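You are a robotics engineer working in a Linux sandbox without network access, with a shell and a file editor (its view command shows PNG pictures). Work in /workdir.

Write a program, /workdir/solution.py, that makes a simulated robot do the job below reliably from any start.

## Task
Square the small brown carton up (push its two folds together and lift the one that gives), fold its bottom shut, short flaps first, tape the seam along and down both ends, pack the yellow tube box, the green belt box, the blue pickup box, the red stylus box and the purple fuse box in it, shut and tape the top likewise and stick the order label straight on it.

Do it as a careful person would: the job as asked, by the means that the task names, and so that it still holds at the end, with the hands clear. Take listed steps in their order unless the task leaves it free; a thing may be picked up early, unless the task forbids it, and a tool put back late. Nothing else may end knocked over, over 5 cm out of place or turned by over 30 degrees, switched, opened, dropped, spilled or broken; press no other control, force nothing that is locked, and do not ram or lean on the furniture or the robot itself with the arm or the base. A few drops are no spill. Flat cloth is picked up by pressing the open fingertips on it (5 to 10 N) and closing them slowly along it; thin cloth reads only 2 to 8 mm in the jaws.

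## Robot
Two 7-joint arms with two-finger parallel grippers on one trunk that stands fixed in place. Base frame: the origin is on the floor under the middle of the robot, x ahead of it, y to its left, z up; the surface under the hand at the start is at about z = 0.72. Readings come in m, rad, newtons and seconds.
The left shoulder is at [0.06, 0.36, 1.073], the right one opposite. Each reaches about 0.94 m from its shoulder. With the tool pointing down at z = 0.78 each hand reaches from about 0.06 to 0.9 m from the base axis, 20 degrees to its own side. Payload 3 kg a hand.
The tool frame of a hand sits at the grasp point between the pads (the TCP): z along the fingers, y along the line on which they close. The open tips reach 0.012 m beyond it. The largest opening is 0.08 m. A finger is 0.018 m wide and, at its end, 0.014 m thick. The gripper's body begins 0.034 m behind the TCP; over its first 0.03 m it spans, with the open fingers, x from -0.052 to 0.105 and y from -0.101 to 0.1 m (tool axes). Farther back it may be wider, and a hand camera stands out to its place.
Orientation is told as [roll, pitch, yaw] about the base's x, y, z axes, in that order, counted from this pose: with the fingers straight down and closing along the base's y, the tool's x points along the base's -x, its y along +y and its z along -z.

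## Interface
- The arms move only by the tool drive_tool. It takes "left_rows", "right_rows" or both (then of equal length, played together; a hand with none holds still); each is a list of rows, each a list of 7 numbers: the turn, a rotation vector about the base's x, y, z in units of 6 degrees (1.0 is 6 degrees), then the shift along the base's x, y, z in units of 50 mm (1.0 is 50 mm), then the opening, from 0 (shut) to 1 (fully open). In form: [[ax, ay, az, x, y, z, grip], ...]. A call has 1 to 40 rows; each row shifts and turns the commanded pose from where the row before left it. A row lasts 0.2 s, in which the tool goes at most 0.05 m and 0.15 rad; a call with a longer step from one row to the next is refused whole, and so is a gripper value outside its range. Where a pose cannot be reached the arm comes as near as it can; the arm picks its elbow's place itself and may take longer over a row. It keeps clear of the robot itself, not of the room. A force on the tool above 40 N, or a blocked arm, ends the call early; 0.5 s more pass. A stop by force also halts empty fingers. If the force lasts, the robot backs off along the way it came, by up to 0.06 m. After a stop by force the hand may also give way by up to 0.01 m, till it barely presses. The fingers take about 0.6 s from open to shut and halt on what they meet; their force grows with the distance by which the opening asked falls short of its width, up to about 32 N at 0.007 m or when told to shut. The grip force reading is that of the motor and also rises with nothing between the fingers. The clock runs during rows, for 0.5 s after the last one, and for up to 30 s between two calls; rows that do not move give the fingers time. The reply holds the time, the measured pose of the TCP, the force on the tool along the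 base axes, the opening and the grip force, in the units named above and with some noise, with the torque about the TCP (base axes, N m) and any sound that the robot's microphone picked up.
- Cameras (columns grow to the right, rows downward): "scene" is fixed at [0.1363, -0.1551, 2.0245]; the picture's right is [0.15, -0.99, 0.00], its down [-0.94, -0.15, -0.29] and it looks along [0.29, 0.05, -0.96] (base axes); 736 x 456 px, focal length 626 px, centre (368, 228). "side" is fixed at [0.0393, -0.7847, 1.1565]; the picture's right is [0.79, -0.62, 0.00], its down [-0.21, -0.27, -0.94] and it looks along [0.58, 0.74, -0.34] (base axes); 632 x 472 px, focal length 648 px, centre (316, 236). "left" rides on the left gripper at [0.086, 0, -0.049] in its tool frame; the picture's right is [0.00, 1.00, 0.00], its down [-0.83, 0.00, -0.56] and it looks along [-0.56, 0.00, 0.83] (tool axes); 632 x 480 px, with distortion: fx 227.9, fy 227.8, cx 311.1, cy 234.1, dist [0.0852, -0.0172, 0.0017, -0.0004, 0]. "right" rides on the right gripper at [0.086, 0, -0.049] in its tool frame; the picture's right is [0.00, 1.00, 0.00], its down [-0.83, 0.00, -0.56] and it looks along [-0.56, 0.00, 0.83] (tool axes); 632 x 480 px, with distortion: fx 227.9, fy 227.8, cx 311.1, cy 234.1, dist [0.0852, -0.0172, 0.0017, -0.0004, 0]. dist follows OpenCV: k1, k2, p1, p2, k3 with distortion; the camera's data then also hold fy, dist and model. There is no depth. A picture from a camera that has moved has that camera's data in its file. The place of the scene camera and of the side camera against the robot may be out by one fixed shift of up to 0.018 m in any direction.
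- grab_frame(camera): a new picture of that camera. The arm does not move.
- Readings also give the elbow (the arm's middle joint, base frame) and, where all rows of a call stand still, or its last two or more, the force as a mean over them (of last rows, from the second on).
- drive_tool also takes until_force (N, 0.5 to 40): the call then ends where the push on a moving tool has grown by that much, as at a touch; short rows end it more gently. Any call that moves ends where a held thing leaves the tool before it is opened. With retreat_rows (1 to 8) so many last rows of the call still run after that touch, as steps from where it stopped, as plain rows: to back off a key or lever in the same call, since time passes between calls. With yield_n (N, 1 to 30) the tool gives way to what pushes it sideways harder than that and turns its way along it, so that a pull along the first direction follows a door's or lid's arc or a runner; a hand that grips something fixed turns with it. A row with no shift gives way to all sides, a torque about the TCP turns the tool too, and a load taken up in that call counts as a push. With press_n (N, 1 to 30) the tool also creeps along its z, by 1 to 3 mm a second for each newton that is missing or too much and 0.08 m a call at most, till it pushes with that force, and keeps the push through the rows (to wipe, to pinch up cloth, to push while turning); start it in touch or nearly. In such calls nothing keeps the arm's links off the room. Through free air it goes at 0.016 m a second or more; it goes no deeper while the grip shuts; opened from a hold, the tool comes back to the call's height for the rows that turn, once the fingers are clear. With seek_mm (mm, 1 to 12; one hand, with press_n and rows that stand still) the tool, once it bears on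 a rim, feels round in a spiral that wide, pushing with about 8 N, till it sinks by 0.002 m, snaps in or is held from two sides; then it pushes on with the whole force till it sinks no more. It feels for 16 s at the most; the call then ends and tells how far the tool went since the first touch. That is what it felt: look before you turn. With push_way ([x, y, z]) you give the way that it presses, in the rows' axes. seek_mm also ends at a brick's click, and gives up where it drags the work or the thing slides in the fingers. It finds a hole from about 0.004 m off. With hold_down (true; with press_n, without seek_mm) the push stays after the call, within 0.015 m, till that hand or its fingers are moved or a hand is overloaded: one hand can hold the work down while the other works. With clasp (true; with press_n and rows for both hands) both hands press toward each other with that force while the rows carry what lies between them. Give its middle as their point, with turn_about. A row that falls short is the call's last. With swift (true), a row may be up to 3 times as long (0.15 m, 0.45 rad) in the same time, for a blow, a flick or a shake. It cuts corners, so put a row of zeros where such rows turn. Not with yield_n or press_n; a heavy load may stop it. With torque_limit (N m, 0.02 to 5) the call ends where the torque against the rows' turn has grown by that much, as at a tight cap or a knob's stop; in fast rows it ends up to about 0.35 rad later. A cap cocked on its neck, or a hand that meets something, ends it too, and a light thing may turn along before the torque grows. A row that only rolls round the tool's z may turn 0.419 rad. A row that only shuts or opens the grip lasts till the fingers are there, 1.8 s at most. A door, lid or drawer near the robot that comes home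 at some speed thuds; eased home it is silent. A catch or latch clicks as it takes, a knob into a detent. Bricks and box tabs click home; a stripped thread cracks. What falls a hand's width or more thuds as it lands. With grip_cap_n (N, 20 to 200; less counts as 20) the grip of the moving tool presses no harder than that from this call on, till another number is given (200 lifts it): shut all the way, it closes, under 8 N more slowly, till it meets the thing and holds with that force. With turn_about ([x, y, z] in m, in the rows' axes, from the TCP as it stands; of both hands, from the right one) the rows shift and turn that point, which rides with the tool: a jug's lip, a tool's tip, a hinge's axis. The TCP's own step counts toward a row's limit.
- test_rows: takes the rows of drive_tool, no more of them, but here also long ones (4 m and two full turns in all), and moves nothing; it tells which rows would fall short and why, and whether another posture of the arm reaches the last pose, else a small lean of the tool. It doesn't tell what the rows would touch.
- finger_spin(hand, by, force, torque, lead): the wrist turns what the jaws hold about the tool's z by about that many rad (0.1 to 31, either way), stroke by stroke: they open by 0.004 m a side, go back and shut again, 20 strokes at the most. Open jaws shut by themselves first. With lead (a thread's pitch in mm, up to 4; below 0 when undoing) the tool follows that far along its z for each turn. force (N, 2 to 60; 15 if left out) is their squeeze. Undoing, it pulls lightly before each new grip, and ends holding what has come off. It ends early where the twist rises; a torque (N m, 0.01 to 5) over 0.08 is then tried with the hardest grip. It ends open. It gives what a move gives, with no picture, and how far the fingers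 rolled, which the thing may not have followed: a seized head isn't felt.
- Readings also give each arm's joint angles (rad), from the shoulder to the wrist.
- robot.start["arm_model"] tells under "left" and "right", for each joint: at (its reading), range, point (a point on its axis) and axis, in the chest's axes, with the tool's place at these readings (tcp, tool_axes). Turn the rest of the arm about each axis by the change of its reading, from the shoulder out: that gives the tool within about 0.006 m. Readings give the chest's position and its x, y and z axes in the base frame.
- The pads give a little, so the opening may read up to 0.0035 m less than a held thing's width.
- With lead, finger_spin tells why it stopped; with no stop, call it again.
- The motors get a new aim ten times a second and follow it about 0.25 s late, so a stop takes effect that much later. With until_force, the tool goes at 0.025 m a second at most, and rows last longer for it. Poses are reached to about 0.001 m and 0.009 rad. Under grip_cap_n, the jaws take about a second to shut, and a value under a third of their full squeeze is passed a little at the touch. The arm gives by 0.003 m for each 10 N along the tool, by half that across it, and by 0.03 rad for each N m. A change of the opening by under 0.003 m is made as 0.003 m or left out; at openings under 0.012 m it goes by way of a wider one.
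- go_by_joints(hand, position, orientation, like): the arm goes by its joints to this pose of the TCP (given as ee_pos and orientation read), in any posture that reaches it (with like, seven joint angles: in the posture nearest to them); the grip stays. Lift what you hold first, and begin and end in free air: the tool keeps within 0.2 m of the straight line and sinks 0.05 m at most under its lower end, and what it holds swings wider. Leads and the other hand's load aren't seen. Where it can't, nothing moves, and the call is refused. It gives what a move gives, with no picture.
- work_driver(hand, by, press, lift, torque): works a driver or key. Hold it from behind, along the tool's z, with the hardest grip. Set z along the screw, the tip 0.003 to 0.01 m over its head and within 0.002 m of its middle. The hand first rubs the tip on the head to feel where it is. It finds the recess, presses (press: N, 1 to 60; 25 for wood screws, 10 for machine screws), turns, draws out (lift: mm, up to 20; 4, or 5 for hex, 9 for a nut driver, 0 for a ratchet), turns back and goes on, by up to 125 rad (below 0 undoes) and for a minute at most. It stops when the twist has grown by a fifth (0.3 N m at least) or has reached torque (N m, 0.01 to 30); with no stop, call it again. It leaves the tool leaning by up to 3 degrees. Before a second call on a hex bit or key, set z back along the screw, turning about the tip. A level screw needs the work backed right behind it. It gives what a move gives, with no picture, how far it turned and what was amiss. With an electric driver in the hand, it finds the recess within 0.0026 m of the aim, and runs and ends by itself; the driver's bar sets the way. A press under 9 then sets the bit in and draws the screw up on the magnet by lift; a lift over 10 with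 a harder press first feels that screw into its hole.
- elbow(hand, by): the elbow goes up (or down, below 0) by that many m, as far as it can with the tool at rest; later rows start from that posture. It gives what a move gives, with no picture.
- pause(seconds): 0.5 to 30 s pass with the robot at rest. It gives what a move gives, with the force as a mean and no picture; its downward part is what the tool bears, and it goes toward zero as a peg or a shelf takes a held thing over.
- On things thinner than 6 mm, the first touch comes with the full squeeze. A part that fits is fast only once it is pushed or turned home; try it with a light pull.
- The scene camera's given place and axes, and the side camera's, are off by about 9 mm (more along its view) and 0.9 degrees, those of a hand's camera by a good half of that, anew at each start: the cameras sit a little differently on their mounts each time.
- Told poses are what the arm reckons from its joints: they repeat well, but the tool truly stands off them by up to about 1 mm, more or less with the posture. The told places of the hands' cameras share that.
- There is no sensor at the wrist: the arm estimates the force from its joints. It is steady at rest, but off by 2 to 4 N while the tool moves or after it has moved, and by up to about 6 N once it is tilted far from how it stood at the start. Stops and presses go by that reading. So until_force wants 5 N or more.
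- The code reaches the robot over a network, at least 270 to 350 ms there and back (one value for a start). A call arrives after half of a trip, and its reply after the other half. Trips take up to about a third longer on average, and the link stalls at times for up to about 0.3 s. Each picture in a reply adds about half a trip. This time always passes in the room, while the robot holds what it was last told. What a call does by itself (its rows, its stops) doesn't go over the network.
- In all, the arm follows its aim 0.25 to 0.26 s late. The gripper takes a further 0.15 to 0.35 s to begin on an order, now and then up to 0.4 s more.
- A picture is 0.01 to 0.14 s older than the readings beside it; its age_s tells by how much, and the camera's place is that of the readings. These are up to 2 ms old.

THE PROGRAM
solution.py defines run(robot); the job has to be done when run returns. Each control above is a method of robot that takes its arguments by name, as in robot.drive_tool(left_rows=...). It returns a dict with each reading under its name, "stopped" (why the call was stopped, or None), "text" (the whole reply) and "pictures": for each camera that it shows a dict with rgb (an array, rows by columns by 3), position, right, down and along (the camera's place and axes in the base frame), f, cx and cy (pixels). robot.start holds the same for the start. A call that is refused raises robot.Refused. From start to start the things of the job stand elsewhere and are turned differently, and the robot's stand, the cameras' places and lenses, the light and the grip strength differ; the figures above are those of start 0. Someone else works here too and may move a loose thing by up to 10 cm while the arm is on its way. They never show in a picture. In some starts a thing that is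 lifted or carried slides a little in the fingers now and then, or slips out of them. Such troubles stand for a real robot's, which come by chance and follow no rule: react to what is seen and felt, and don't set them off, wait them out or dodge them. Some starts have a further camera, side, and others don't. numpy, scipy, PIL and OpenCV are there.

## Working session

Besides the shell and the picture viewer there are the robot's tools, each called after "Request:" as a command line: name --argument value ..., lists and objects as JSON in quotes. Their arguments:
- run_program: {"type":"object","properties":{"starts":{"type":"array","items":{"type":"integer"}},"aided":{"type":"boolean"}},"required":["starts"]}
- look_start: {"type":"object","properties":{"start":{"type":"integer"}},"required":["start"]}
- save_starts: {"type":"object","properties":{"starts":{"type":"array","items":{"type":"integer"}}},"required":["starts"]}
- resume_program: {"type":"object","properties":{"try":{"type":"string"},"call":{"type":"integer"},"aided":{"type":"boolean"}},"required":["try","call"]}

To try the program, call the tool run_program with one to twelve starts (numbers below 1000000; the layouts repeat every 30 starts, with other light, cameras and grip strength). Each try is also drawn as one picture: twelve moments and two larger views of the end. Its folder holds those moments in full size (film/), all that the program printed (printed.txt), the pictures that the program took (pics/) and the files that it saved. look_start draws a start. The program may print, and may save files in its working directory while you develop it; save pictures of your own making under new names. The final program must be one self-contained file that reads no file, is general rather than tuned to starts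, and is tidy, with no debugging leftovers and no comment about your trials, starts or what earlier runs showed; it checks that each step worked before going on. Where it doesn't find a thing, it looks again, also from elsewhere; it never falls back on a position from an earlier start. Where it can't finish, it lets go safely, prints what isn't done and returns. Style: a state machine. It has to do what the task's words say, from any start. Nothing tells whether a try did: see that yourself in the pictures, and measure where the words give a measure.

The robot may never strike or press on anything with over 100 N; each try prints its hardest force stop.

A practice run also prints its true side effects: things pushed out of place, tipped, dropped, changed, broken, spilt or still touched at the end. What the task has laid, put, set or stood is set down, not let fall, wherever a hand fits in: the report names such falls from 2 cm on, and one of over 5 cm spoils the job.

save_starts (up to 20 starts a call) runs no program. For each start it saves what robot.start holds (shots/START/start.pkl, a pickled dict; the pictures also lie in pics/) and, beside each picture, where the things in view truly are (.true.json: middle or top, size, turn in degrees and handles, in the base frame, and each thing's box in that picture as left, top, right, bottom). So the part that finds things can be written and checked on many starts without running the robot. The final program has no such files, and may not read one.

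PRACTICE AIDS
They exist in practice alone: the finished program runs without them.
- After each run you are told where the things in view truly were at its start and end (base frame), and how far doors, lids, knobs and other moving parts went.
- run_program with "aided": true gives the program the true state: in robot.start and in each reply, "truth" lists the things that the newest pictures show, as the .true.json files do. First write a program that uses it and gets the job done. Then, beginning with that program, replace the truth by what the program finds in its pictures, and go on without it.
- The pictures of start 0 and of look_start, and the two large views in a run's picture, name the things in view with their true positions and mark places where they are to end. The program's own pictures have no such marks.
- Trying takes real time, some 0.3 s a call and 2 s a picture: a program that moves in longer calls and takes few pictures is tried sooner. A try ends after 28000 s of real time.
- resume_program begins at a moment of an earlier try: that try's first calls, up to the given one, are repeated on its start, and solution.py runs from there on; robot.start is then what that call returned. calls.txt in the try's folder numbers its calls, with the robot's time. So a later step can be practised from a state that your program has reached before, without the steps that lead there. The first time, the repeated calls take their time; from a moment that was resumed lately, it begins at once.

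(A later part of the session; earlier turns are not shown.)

View /workdir/v/a.png

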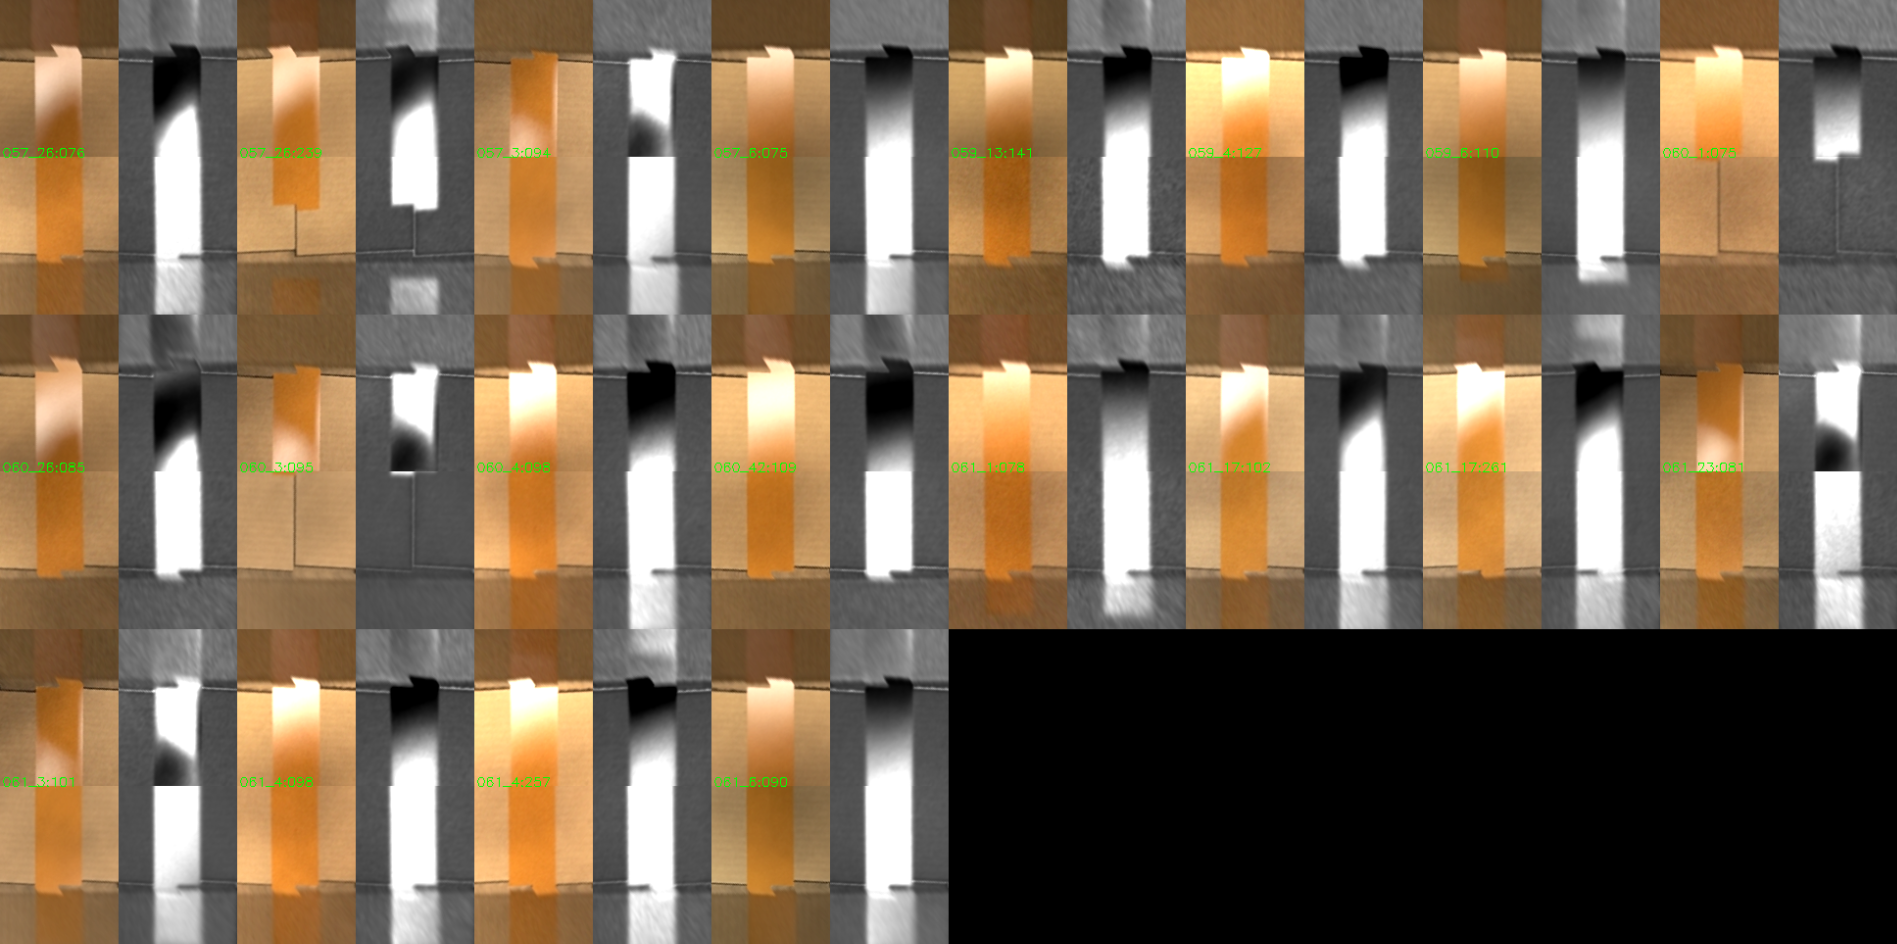

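```bash
cd /workdir && wc -l src/*.py && cat src/00_head.py src/10_arms.py
```

```text
  139 src/00_head.py
  195 src/10_arms.py
  120 src/20_things.py
  131 src/25_fit.py
  422 src/30_eyes.py
  119 src/40_grasps.py
  198 src/50_paths.py
  648 src/60_job.py
 1972 total
"""Erect, pack, tape and label a small carton with two arms.

The job is a state machine. After each action both hand cameras look at the carton, a model of it
is fitted to the pictures, and what is seen decides the next state. Lengths are in metres, angles
in degrees, and places in the robot's base frame unless told otherwise.
"""
import functools
import itertools
import math
from collections import Counter
from dataclasses import dataclass, replace
from operator import itemgetter

import cv2
import numpy as np
from scipy.spatial.transform import Rotation

HANDS = ("left", "right")
X, Y, Z = np.eye(3)
TABLE_TOP, BOARD_TOP = 0.72, 0.73
FIRST = itemgetter(0)


# ------------------------------------------------------------------------------------ geometry

def vec(*values):
    return np.array(values, float)


def unit(v):
    return v / np.linalg.norm(v)


def sincos(angle):
    return math.sin(math.radians(angle)), math.cos(math.radians(angle))


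def azimuth(angle):
    """The level unit vector at this angle from the base's x axis."""
    s, c = sincos(angle)
    return vec(c, s, 0)


def bearing(v):
    """The angle of a vector about the vertical."""
    return math.degrees(math.atan2(v[1], v[0]))


def wrap(angle, period=360):
    return (angle + period / 2) % period - period / 2


def turn(rotvec):
    """The matrix of a rotation vector in radians."""
    return cv2.Rodrigues(np.asarray(rotvec, float))[0]


def rot(axis, angle):
    return turn(unit(axis) * math.radians(angle))


def rotvec(R):
    return Rotation.from_matrix(R).as_rotvec()


def frame(z, x):
    """Right-handed axes with this z, and with x as near as can be to the one given."""
    z = unit(z)
    x = unit(x - z * (x @ z))
    return np.column_stack([x, np.cross(z, x), z])


def ramp(value, low, high):
    return np.clip((value - low) / (high - low), 0, 1)


CORNERS = np.array(list(itertools.product((-1, 1), repeat=3)), float)


@functools.lru_cache(maxsize=None)
def cuboid_edges(size):
    """Spots along the edges of a cuboid, each with its tangent and the normals of its two faces."""
    spots = []
    for k, s, t in itertools.product(range(3), (-1, 1), (-1, 1)):
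        along, first, second = np.roll(np.eye(3), -k, axis=0) * vec(1, s, t)[:, None]
        count = min(40, int(size[k] / 0.005))
        spots += [((first + second + along * share) * size / 2, along, first, second)
                  for share in np.linspace(-1, 1, count + 2)[1:-1]]
    return np.array(spots)


@dataclass
class Block:
    """A cuboid, or just a frame: middle, axes (as columns) and edge lengths."""
    p: np.ndarray
    R: np.ndarray
    size: np.ndarray = None

    def point(self, x, y, z):
        return self.p + self.R @ vec(x, y, z)

    def part(self, middle, size):
        return Block(self.point(*middle), self.R, vec(*size))

    def corners(self):
        return self.p + (CORNERS * self.size / 2) @ self.R.T

    def edges(self):
        spots = cuboid_edges(tuple(self.size)) @ self.R.T
        spots[:, 0] += self.p
        return spots

    def distance(self, points):
        """Distance of each point from the surface, negative inside."""
        d = np.abs((points - self.p) @ self.R) - self.size / 2
        return np.linalg.norm(np.maximum(d, 0), axis=-1) + np.minimum(d.max(axis=-1), 0)

    def entry(self, eye, points):
        """Where rays from an eye enter the block: 1 at their points, infinite if they miss it."""
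        start, way = (eye - self.p) @ self.R, (points - eye) @ self.R + 1e-12
        near, far = (-self.size / 2 - start) / way, (self.size / 2 - start) / way
        enter, leave = np.minimum(near, far).max(axis=-1), np.maximum(near, far).min(axis=-1)
        return np.where((0 < enter) & (enter < leave), enter, np.inf)


class Disc(Block):
    """A flat round face in its frame's x-y plane, as wide as its block."""

    def edges(self):
        spokes = [azimuth(angle) for angle in range(0, 360, 6)]
        spots = np.array([(out * self.size[0] / 2, np.cross(Z, out), Z + out / 99, out / 99 - Z)
                          for out in spokes]) @ self.R.T
        spots[:, 0] += self.p
        return spots

    def entry(self, eye, points):
        return np.full(len(points), np.inf)


# ---------------------------------------------------------------------------------------- arms

OPEN, SHUT = 0.08, 0.0
FAST, SLOW, GENTLE = 0.24, 0.1, 0.02    # tool speeds in m/s
FINGER_TIP = 0.012                      # beyond the grasp point
FINGER_EDGE = 0.009                     # half a finger's width
ROW_TIME, ROW_TURN, ROWS_PER_CALL = 0.2, 0.145, 40
PLAIN_POSTURE = [0.0, 0.0, 0.0, 2.2, 0.0, 0.9, 0.0]
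ELBOW_AHEAD = [1.2, 0.6, 0.2, 2.1, -1.6, 1.3, 0.8]      # for the left hand pointing forward


class Trouble(Exception):
    """A step did not go as it should."""


class OutOfReach(Trouble):
    """An arm could not follow its path."""


@dataclass
class Pose:
    """An aim for one hand, the speed to it, and the time to stay there."""
    p: np.ndarray
    R: np.ndarray
    opening: float = None
    speed: float = FAST
    wait: float = 0.0

    def __add__(self, shift):
        return replace(self, p=self.p + shift)

    def __sub__(self, shift):
        return replace(self, p=self.p - shift)

    def but(self, **changes):
        return replace(self, **changes)

    def back(self, distance):
        """The pose drawn back along the fingers."""
        return self - self.R[:, 2] * distance

    def at_height(self, z):
        return self + Z * (z - self.p[2])


def tip(point, R, opening=None, x=0.0, y=0.0, **how):
    """The pose that puts the spot (x, y) of the fingertips' plane on a point."""
    return Pose(point - R @ vec(x, y, FINGER_TIP), R, opening, **how)


def downward(camera_side, lean=0):
    """Axes of a hand that points down and leans toward the side on which its camera is."""
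    s, c = sincos(lean)
    return frame(-Z * c - camera_side * s, camera_side)


def heading(hand, R):
    """The turn of a hand about the vertical, counted the way its wrist can go."""
    middle = -60 if hand == "left" else 60
    return middle + wrap(bearing(-R[:, 0]) - middle)


class Arms:
    """Drives the hands through lists of poses and keeps the latest readings."""

    def __init__(self, robot):
        self.robot = robot
        self.reading = dict(robot.start)
        self.aim = {}
        self.heard = ""         # the sounds during the last move
        for hand in HANDS:
            squeezing = self.reading[hand + "_grasp_force"] > 5
            self.aim[hand] = self.pose(hand).but(opening=SHUT if squeezing else self.width(hand))

    def pose(self, hand):
        R = Rotation.from_euler("xyz", self.reading[hand + "_orientation"]).as_matrix()
        return Pose(vec(*self.reading[hand + "_ee_pos"]), R @ downward(-X))

    def width(self, hand):
        return self.reading[hand + "_gripper_width"]

    def force(self, hand):
        return vec(*self.reading[hand + "_wrist_force"])

    def settle(self, *hands):
        """Count the next rows from the measured pose; only for hands that touch nothing."""
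        for hand in hands:
            self.aim[hand] = self.pose(hand).but(opening=self.aim[hand].opening)

    def move(self, left=None, right=None, **options):
        """Play the paths side by side; None in a path keeps that hand where it is.

        Returns True if a touch asked for by until_force ended the move.
        """
        paths = {hand: path for hand, path in zip(HANDS, (left, right)) if path}
        rows, goal = self._rows(paths)
        self.heard = ""
        for first in range(0, len(rows[next(iter(paths))]), ROWS_PER_CALL):
            last = first + ROWS_PER_CALL
            part = {hand + "_rows": rows[hand][first:last] for hand in paths}
            reply = self._call(self.robot.drive_tool, **part, **options)
            missed = "out of reach" in reply["text"] and any(
                np.linalg.norm(self.aim[hand].p + np.sum(rows[hand][:last], axis=0)[3:6] * 0.05
                               - self.pose(hand).p) > 0.008 for hand in paths)
            if reply["stopped"] or missed:
                for hand in paths:
                    squeezing = self.reading[hand + "_grasp_force"] > 5
                    self.aim[hand].opening = SHUT if squeezing else self.width(hand)
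                self.settle(*paths)
                if "until_force" in options and "as was asked" in str(reply["stopped"]):
                    return True
                raise Trouble(reply["stopped"]) if reply["stopped"] else OutOfReach(
                    "a pose was out of reach")
        self.aim.update(goal)
        return False

    def travel(self, left=None, right=None):
        """Take empty hands through free air, and leave their arms in a plain posture."""
        poses = {hand: pose for hand, pose in zip(HANDS, (left, right)) if pose}
        try:
            self.move(**{hand: [pose] for hand, pose in poses.items()})
        except OutOfReach:
            pass
        for hand, pose in poses.items():
            joints = self.reading[hand + "_joint angles"]
            wound = abs(joints[2]) > 1.6 or abs(joints[4]) > 1.8 or joints[5] < 0.1
            if wound or np.linalg.norm(self.pose(hand).p - pose.p) > 0.01:
                self.unwind(hand, pose)
        self.settle(*poses)

    def reaches(self, hand, path):
        """Whether the hand can follow a path from where it is."""
        rows = self._rows({hand: path})[0][hand][:ROWS_PER_CALL]
        try:
            return "every row is in reach" in self.robot.test_rows(**{hand + "_rows": rows})["text"]
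        except self.robot.Refused:
            return False

    def unwind(self, hand, pose, like=PLAIN_POSTURE):
        """Go through free air to a pose, with the joints as near as can be to given angles."""
        angles = Rotation.from_matrix(pose.R @ downward(-X).T).as_euler("xyz")
        self._call(self.robot.go_by_joints, hand=hand, position=pose.p.tolist(),
                   orientation=angles.tolist(), like=like)
        self.settle(hand)

    def _call(self, control, **arguments):
        try:
            reply = control(**arguments)
        except self.robot.Refused as refusal:
            raise Trouble(f"a move was refused: {refusal}") from refusal
        self.reading.update(reply)
        self.heard += "".join(line for line in reply["text"].splitlines() if line.startswith("heard"))
        return reply

    def _rows(self, paths):
        """The rows for some paths, and the aims at which they end."""
        now = {hand: self.aim[hand] for hand in paths}
        rows = {hand: [] for hand in paths}
        for goals in itertools.zip_longest(*paths.values()):
            legs = {hand: Leg(hand, now[hand], goal or now[hand].but(wait=0))
                    for hand, goal in zip(paths, goals)}
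            count = max(leg.count for leg in legs.values())
            still = round(max(leg.goal.wait for leg in legs.values()) / ROW_TIME)
            for hand, leg in legs.items():
                rows[hand] += leg.rows(count, still)
                now[hand] = leg.goal.but(speed=FAST, wait=0)
        return rows, now


class Leg:
    """The straight way of one hand from a pose to the next."""

    def __init__(self, hand, start, goal):
        self.start = start
        self.goal = goal if goal.opening is not None else goal.but(opening=start.opening)
        self.shift = goal.p - start.p
        self.swing = np.zeros(3)
        if max(start.R[2, 2], goal.R[2, 2]) < -0.7:
            swing = heading(hand, goal.R) - heading(hand, start.R)
            if abs(swing) > 120:        # the shortest turn may be one that the wrist cannot make
                self.swing = Z * math.radians(swing)
        self.rest = rotvec(turn(-self.swing) @ goal.R @ start.R.T)
        angle = np.linalg.norm(self.swing + self.rest)
        self.count = max(1, math.ceil(np.linalg.norm(self.shift) / (goal.speed * ROW_TIME) - 1e-6),
                         math.ceil(angle / ROW_TURN))

    def rows(self, count, still):
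        grip = float(np.clip(self.goal.opening / OPEN, 0, 1))
        turned = [turn(self.swing * f) @ turn(self.rest * f) for f in np.linspace(0, 1, count + 1)]
        shift = (self.shift / count / 0.05).tolist()
        rows = [(np.degrees(rotvec(b @ a.T)) / 6).round(9).tolist() + shift + [grip]
                for a, b in zip(turned, turned[1:])]
        return rows + [[0.0] * 6 + [grip]] * still
```

```bash
cd /workdir && cat src/20_things.py src/25_fit.py
```

```text
# -------------------------------------------------------------------------------------- things

LENGTH, WIDTH, HEIGHT = 0.2, 0.135, 0.086   # of the carton, between its creases
CARD, FLAP = 0.0035, 0.068
LONG_HINGE, SHORT_HINGE = 0.069, 0.102      # the flaps' hinges, from the carton's middle
SHORT_DROP = 0.004                          # the short flaps hinge lower than the long ones
FOLDED = 70                                 # a flap that is seen beyond this angle is shut

# How the carton's own axes (across the seam, along it, toward the end in work) lie at yaw 0.
POSTURES = {"lying": rot(Y, -90), "inverted": np.eye(3), "on end": rot(X, -90),
            "upright": np.eye(3)}


@dataclass
class Carton:
    """The carton as last seen. Flat, it is a lying carton with a skew of nearly 90 degrees.

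    The flaps are those of the end in work, in the order near, far, left, right: 0 is straight
    up, 90 shut and -90 spread outward.
    """
    posture: str
    x: float
    y: float
    yaw: float
    skew: float = 0.0
    flaps: tuple = (0.0, 0.0, 0.0, 0.0)

    @property
    def R(self):
        return rot(Z, self.yaw) @ POSTURES[self.posture]

    @property
    def middle(self):
        above_board = {"lying": CARD + WIDTH / 2 * sincos(self.skew)[1],
                       "inverted": FLAP + HEIGHT / 2 + 0.0005,
                       "on end": LENGTH / 2 + CARD + 0.0005,
                       "upright": HEIGHT / 2 + 0.002}[self.posture]
        return vec(self.x, self.y, BOARD_TOP + above_board)

    @property
    def left(self):
        return azimuth(self.yaw + (90 if self.posture == "lying" else 0))

    @property
    def near(self):
        return np.cross(Z, self.left)

    @property
    def rim(self):
        """Height of the long flaps' hinges while the carton stands."""
        return self.middle[2] + HEIGHT / 2

    def point(self, left=0.0, near=0.0, up=0.0):
        """A point counted from the middle of the rim."""
        return vec(self.x, self.y, self.rim + up) + self.left * left + self.near * near

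    def panels(self):
        """Walls and flaps, as blocks."""
        s, c = sincos(self.skew)
        slant, middle, R = vec(c, -s, 0), self.middle, self.R
        below = 0.0 if self.posture in ("lying", "inverted") else 90.0
        blocks = []
        for k, angle in enumerate(self.flaps):
            side = 1 - 2 * (k % 2)
            if k < 2:
                crease, outward = Y * LENGTH / 2, np.cross(Z, slant)
                span, half_height = WIDTH, HEIGHT / 2 - SHORT_DROP
            else:
                crease, outward, span, half_height = slant * WIDTH / 2, X, LENGTH, HEIGHT / 2
            outward = outward * side
            wall, along = crease * side + outward * CARD / 2, np.cross(Z, outward)
            blocks.append(Block(middle + R @ wall, R @ frame(Z, along),
                                vec(span + CARD, CARD, 2 * half_height)))
            for end, bend in ((1, angle), (-1, below)):
                s, c = sincos(bend)
                way = Z * end * c - outward * s
                centre = wall + Z * end * half_height + way * FLAP / 2
                blocks.append(Block(middle + R @ centre, R @ frame(way, along),
                                    vec(span - CARD, CARD, FLAP)))
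        return blocks


@dataclass
class Item:
    """A box to pack and its place in the carton."""
    colour: tuple       # its hue, how far off that may be, and the least saturation
    size: tuple         # along the seam, across it and upward when packed
    near: float         # its middle, along the seam
    left: float         # and across it
    base: float = 0.0   # height of the box that it lies on


RED = (7, 16, 0.45)
ITEMS = {
    "yellow tube box": Item((83, 11, 0.6), (0.085, 0.034, 0.034), -0.050, 0.008),
    "green belt box": Item((141, 16, 0.44), (0.075, 0.045, 0.022), -0.050, 0.008, base=0.034),
    "blue pickup box": Item((232, 30, 0.22), (0.048, 0.048, 0.034), 0.057, 0.004),
    "red stylus box": Item(RED, (0.030, 0.036, 0.026), 0.012, -0.012),
    "purple fuse box": Item((302, 24, 0.22), (0.055, 0.030, 0.022), 0.057, 0.004, base=0.034),
}
GUN_HEIGHT = 0.044      # of the grasp point on the tape gun's handle, where the gun lies
HUB = vec(-0.065, -0.026, 0.01)
LABEL_SIZE = vec(0.09, 0.06, 0.0004)
BOARD_SIZE = vec(0.33, 0.78, BOARD_TOP - TABLE_TOP)


def gun_parts(gun):
    """The red hub and handle of the tape gun, given its frame at the grasp point."""
    return [Disc(gun.point(*HUB), gun.R, vec(0.0714, 0.0714, 0)),
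            gun.part((0.063, 0.0005, -0.014), (0.122, 0.021, 0.024))]


def furniture(board):
    """The fixed things that a hand has to keep off, given the frame of the board's top."""
    return [Block(board.point(0, 0, -0.005), board.R, BOARD_SIZE),
            Block(board.point(0.2, 0, -0.03), board.R, vec(0.84, 1.3, 0.04)),            # table
            Block(board.point(0.101, -0.208, 0.0375), board.R, vec(0.118, 0.12, 0.075)),  # feeder
            Block(board.point(0.275, 0, 0.121), board.R @ rot(Y, 35), vec(0.012, 0.42, 0.32))]


# ------------------------------------------------------------------------- fitting to pictures

@dataclass
class View:
    """A picture from a hand's camera."""
    hand: str
    p: np.ndarray           # the camera's place
    R: np.ndarray           # its axes: right, down, along
    lens: np.ndarray        # its matrix
    bend: np.ndarray        # and its distortion
    light: np.ndarray       # log of the green channel
    warm: np.ndarray        # log of red over green; 0 on the grey board
    yellow: np.ndarray      # log of green over blue; 0 on the grey board
    screens: list           # blocks that hide what is behind them

    def corrected(self, mount=np.zeros(6), cast=np.zeros(2)):
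        """The view with an error of the camera's mount or a colour cast taken out."""
        view = replace(self, p=self.p + self.R @ mount[:3], R=self.R @ turn(mount[3:]))
        if cast.any():
            view.warm, view.yellow = self.warm - float(cast[0]), self.yellow - float(cast[1])
        return view

    def project(self, points):
        x, y, z = np.moveaxis((points - self.p) @ self.R, -1, 0)
        x, y = x / np.maximum(z, 0.005), y / np.maximum(z, 0.005)
        k1, k2, p1, p2, k3 = self.bend
        r = np.minimum(x * x + y * y, 3.5)
        gain = 1 + r * (k1 + r * (k2 + r * k3)) + 2 * (p1 * y + p2 * x)
        return np.stack([x * gain + p2 * r, y * gain + p1 * r, np.ones_like(x)], -1) @ self.lens[:2].T

    def ground(self, pixel, z):
        """The point at a height that a pixel shows."""
        x, y = cv2.undistortPoints(vec(*pixel).reshape(1, 1, 2), self.lens, self.bend).ravel()
        ray = self.R @ vec(x, y, 1)
        return self.p + ray * (z - self.p[2]) / min(ray[2], -0.05)

    def shows(self, points, solids=()):
        """Which points are in the picture and hidden neither by a screen nor by these solids."""
        pixels = self.project(points)
        shown = ((points - self.p) @ self.R[:, 2] > 0.015) & (pixels > 4).all(axis=-1)
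        shown &= (pixels < vec(*self.light.shape[::-1]) - 5).all(axis=-1)
        for block in [*self.screens, *solids]:
            shown &= block.entry(self.p, points) > 0.995
        return shown


def sample(image, pixels):
    """The values of an image at some pixels."""
    spots = np.clip(pixels, -1, 9999).astype(np.float32).reshape(-1, 2)
    width = 1000
    padded = np.resize(spots, (len(spots) // width + 1, width, 2))
    values = cv2.remap(image, padded, None, cv2.INTER_LINEAR, borderMode=cv2.BORDER_REPLICATE)
    return values.ravel()[:len(spots)].reshape(pixels.shape[:-1])


def edge_spots(solids):
    return np.vstack([solid.edges() for solid in solids])


def contours(view, solids, behind=(), free=True):
    """The visible spots of edges at which solids turn away from the camera.

    Returns their numbers, their pixels and their outward normals in the picture. If free, only
    those count that stand against the background and not against another solid.
    """
    points, tangents, first, second = edge_spots(solids).transpose(1, 0, 2)
    rays = points - view.p
    chosen = np.flatnonzero((rays * first).sum(1) * (rays * second).sum(1) < 0)
    points, tangents = points[chosen], tangents[chosen]
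    outward = np.cross(rays[chosen], tangents)
    outward *= (np.sign((outward * (first + second)[chosen]).sum(1))
                / np.linalg.norm(outward, axis=1))[:, None]
    beside = points + outward * (0.005 if free else 0.001)
    keep = view.shows(beside, () if free else [*solids, *behind])
    for solid in [*solids, *behind] * free:
        keep &= np.isinf(solid.entry(view.p, beside))
    pixels = view.project(points[keep])
    along = view.project(points[keep] + tangents[keep] * 0.0005) - pixels
    normals = along[:, ::-1] * vec(1, -1) / np.linalg.norm(along, axis=1, keepdims=True)
    side = np.sign((normals * (view.project(beside[keep]) - pixels)).sum(1))
    return chosen[keep], pixels, normals * side[:, None]


def steps(mask, pixels, normals, reach):
    """How far outward from each pixel a mask falls off most clearly, and by how much."""
    width = int(np.clip(reach // 3, 2, 6))
    offsets = np.arange(-reach - width - 1, reach + width + 2)
    profile = sample(mask, pixels[:, None] + normals[:, None] * offsets[:, None])
    inner = slice(width, len(offsets) - width)
    fall = sum(np.roll(profile, k, 1) - np.roll(profile, -k, 1)
               for k in range(1, width + 1))[:, inner] / width
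    offsets = offsets[inner]
    best = 1 + np.argmax((fall * np.exp(-(offsets / (1.5 * reach)) ** 2))[:, 1:-1], axis=1)
    before, peak, after = (fall[np.arange(len(best)), best + k] for k in (-1, 0, 1))
    shift = np.clip((after - before) / np.maximum(2 * (2 * peak - before - after), 1e-3), -1, 1)
    return offsets[best] + shift, np.maximum(peak, 0)


def fit(scene, start, spread, reaches=(24, 16, 10, 6, 4, 3, 2)):
    """Find the numbers for which the outlines of some solids lie on the borders of masks.

    scene(numbers) lists (view, mask, solids); spread tells how far each number may be from its
    start. Returns the numbers and the share of the outlines that the masks bear out.
    """
    start, spread = np.asarray(start, float), np.asarray(spread, float)
    change, support = np.zeros(len(start)), 0.0
    for reach in reaches:
        sights = scene(start + change * spread)
        found = [contours(view, solids) for view, _, solids in sights]
        offsets, weights = np.hstack([steps(mask, pixels, normals, reach) for (_, mask, _), (
            _, pixels, normals) in zip(sights, found)])
        if len(offsets) < 12:
            return start, 0.0

        def shifts(other):
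            return np.hstack([
                ((view.project(edge_spots(solids)[chosen, 0]) - pixels) * normals).sum(1)
                for (view, _, solids), (chosen, pixels, normals) in zip(scene(other), found)])

        slopes = np.column_stack([shifts(start + (change + nudge) * spread) / 0.01
                                  for nudge in np.eye(len(start)) * 0.01])
        step, scale = np.zeros(len(start)), max(0.7, reach / 4)
        for tolerance in (4 * scale, 2 * scale, scale, scale):
            trust = weights ** 2 / (1 + ((slopes @ step - offsets) / tolerance) ** 2) ** 2
            weighted = slopes.T * trust / (2 * scale) ** 2
            step = np.linalg.solve(weighted @ slopes + np.eye(len(start)), weighted @ offsets - change)
        change += step
        support = np.mean(ramp(weights, 0.1, 0.4) * ramp(np.abs(slopes @ step - offsets), 2.5, 1.2))
    return start + change * spread, support
```

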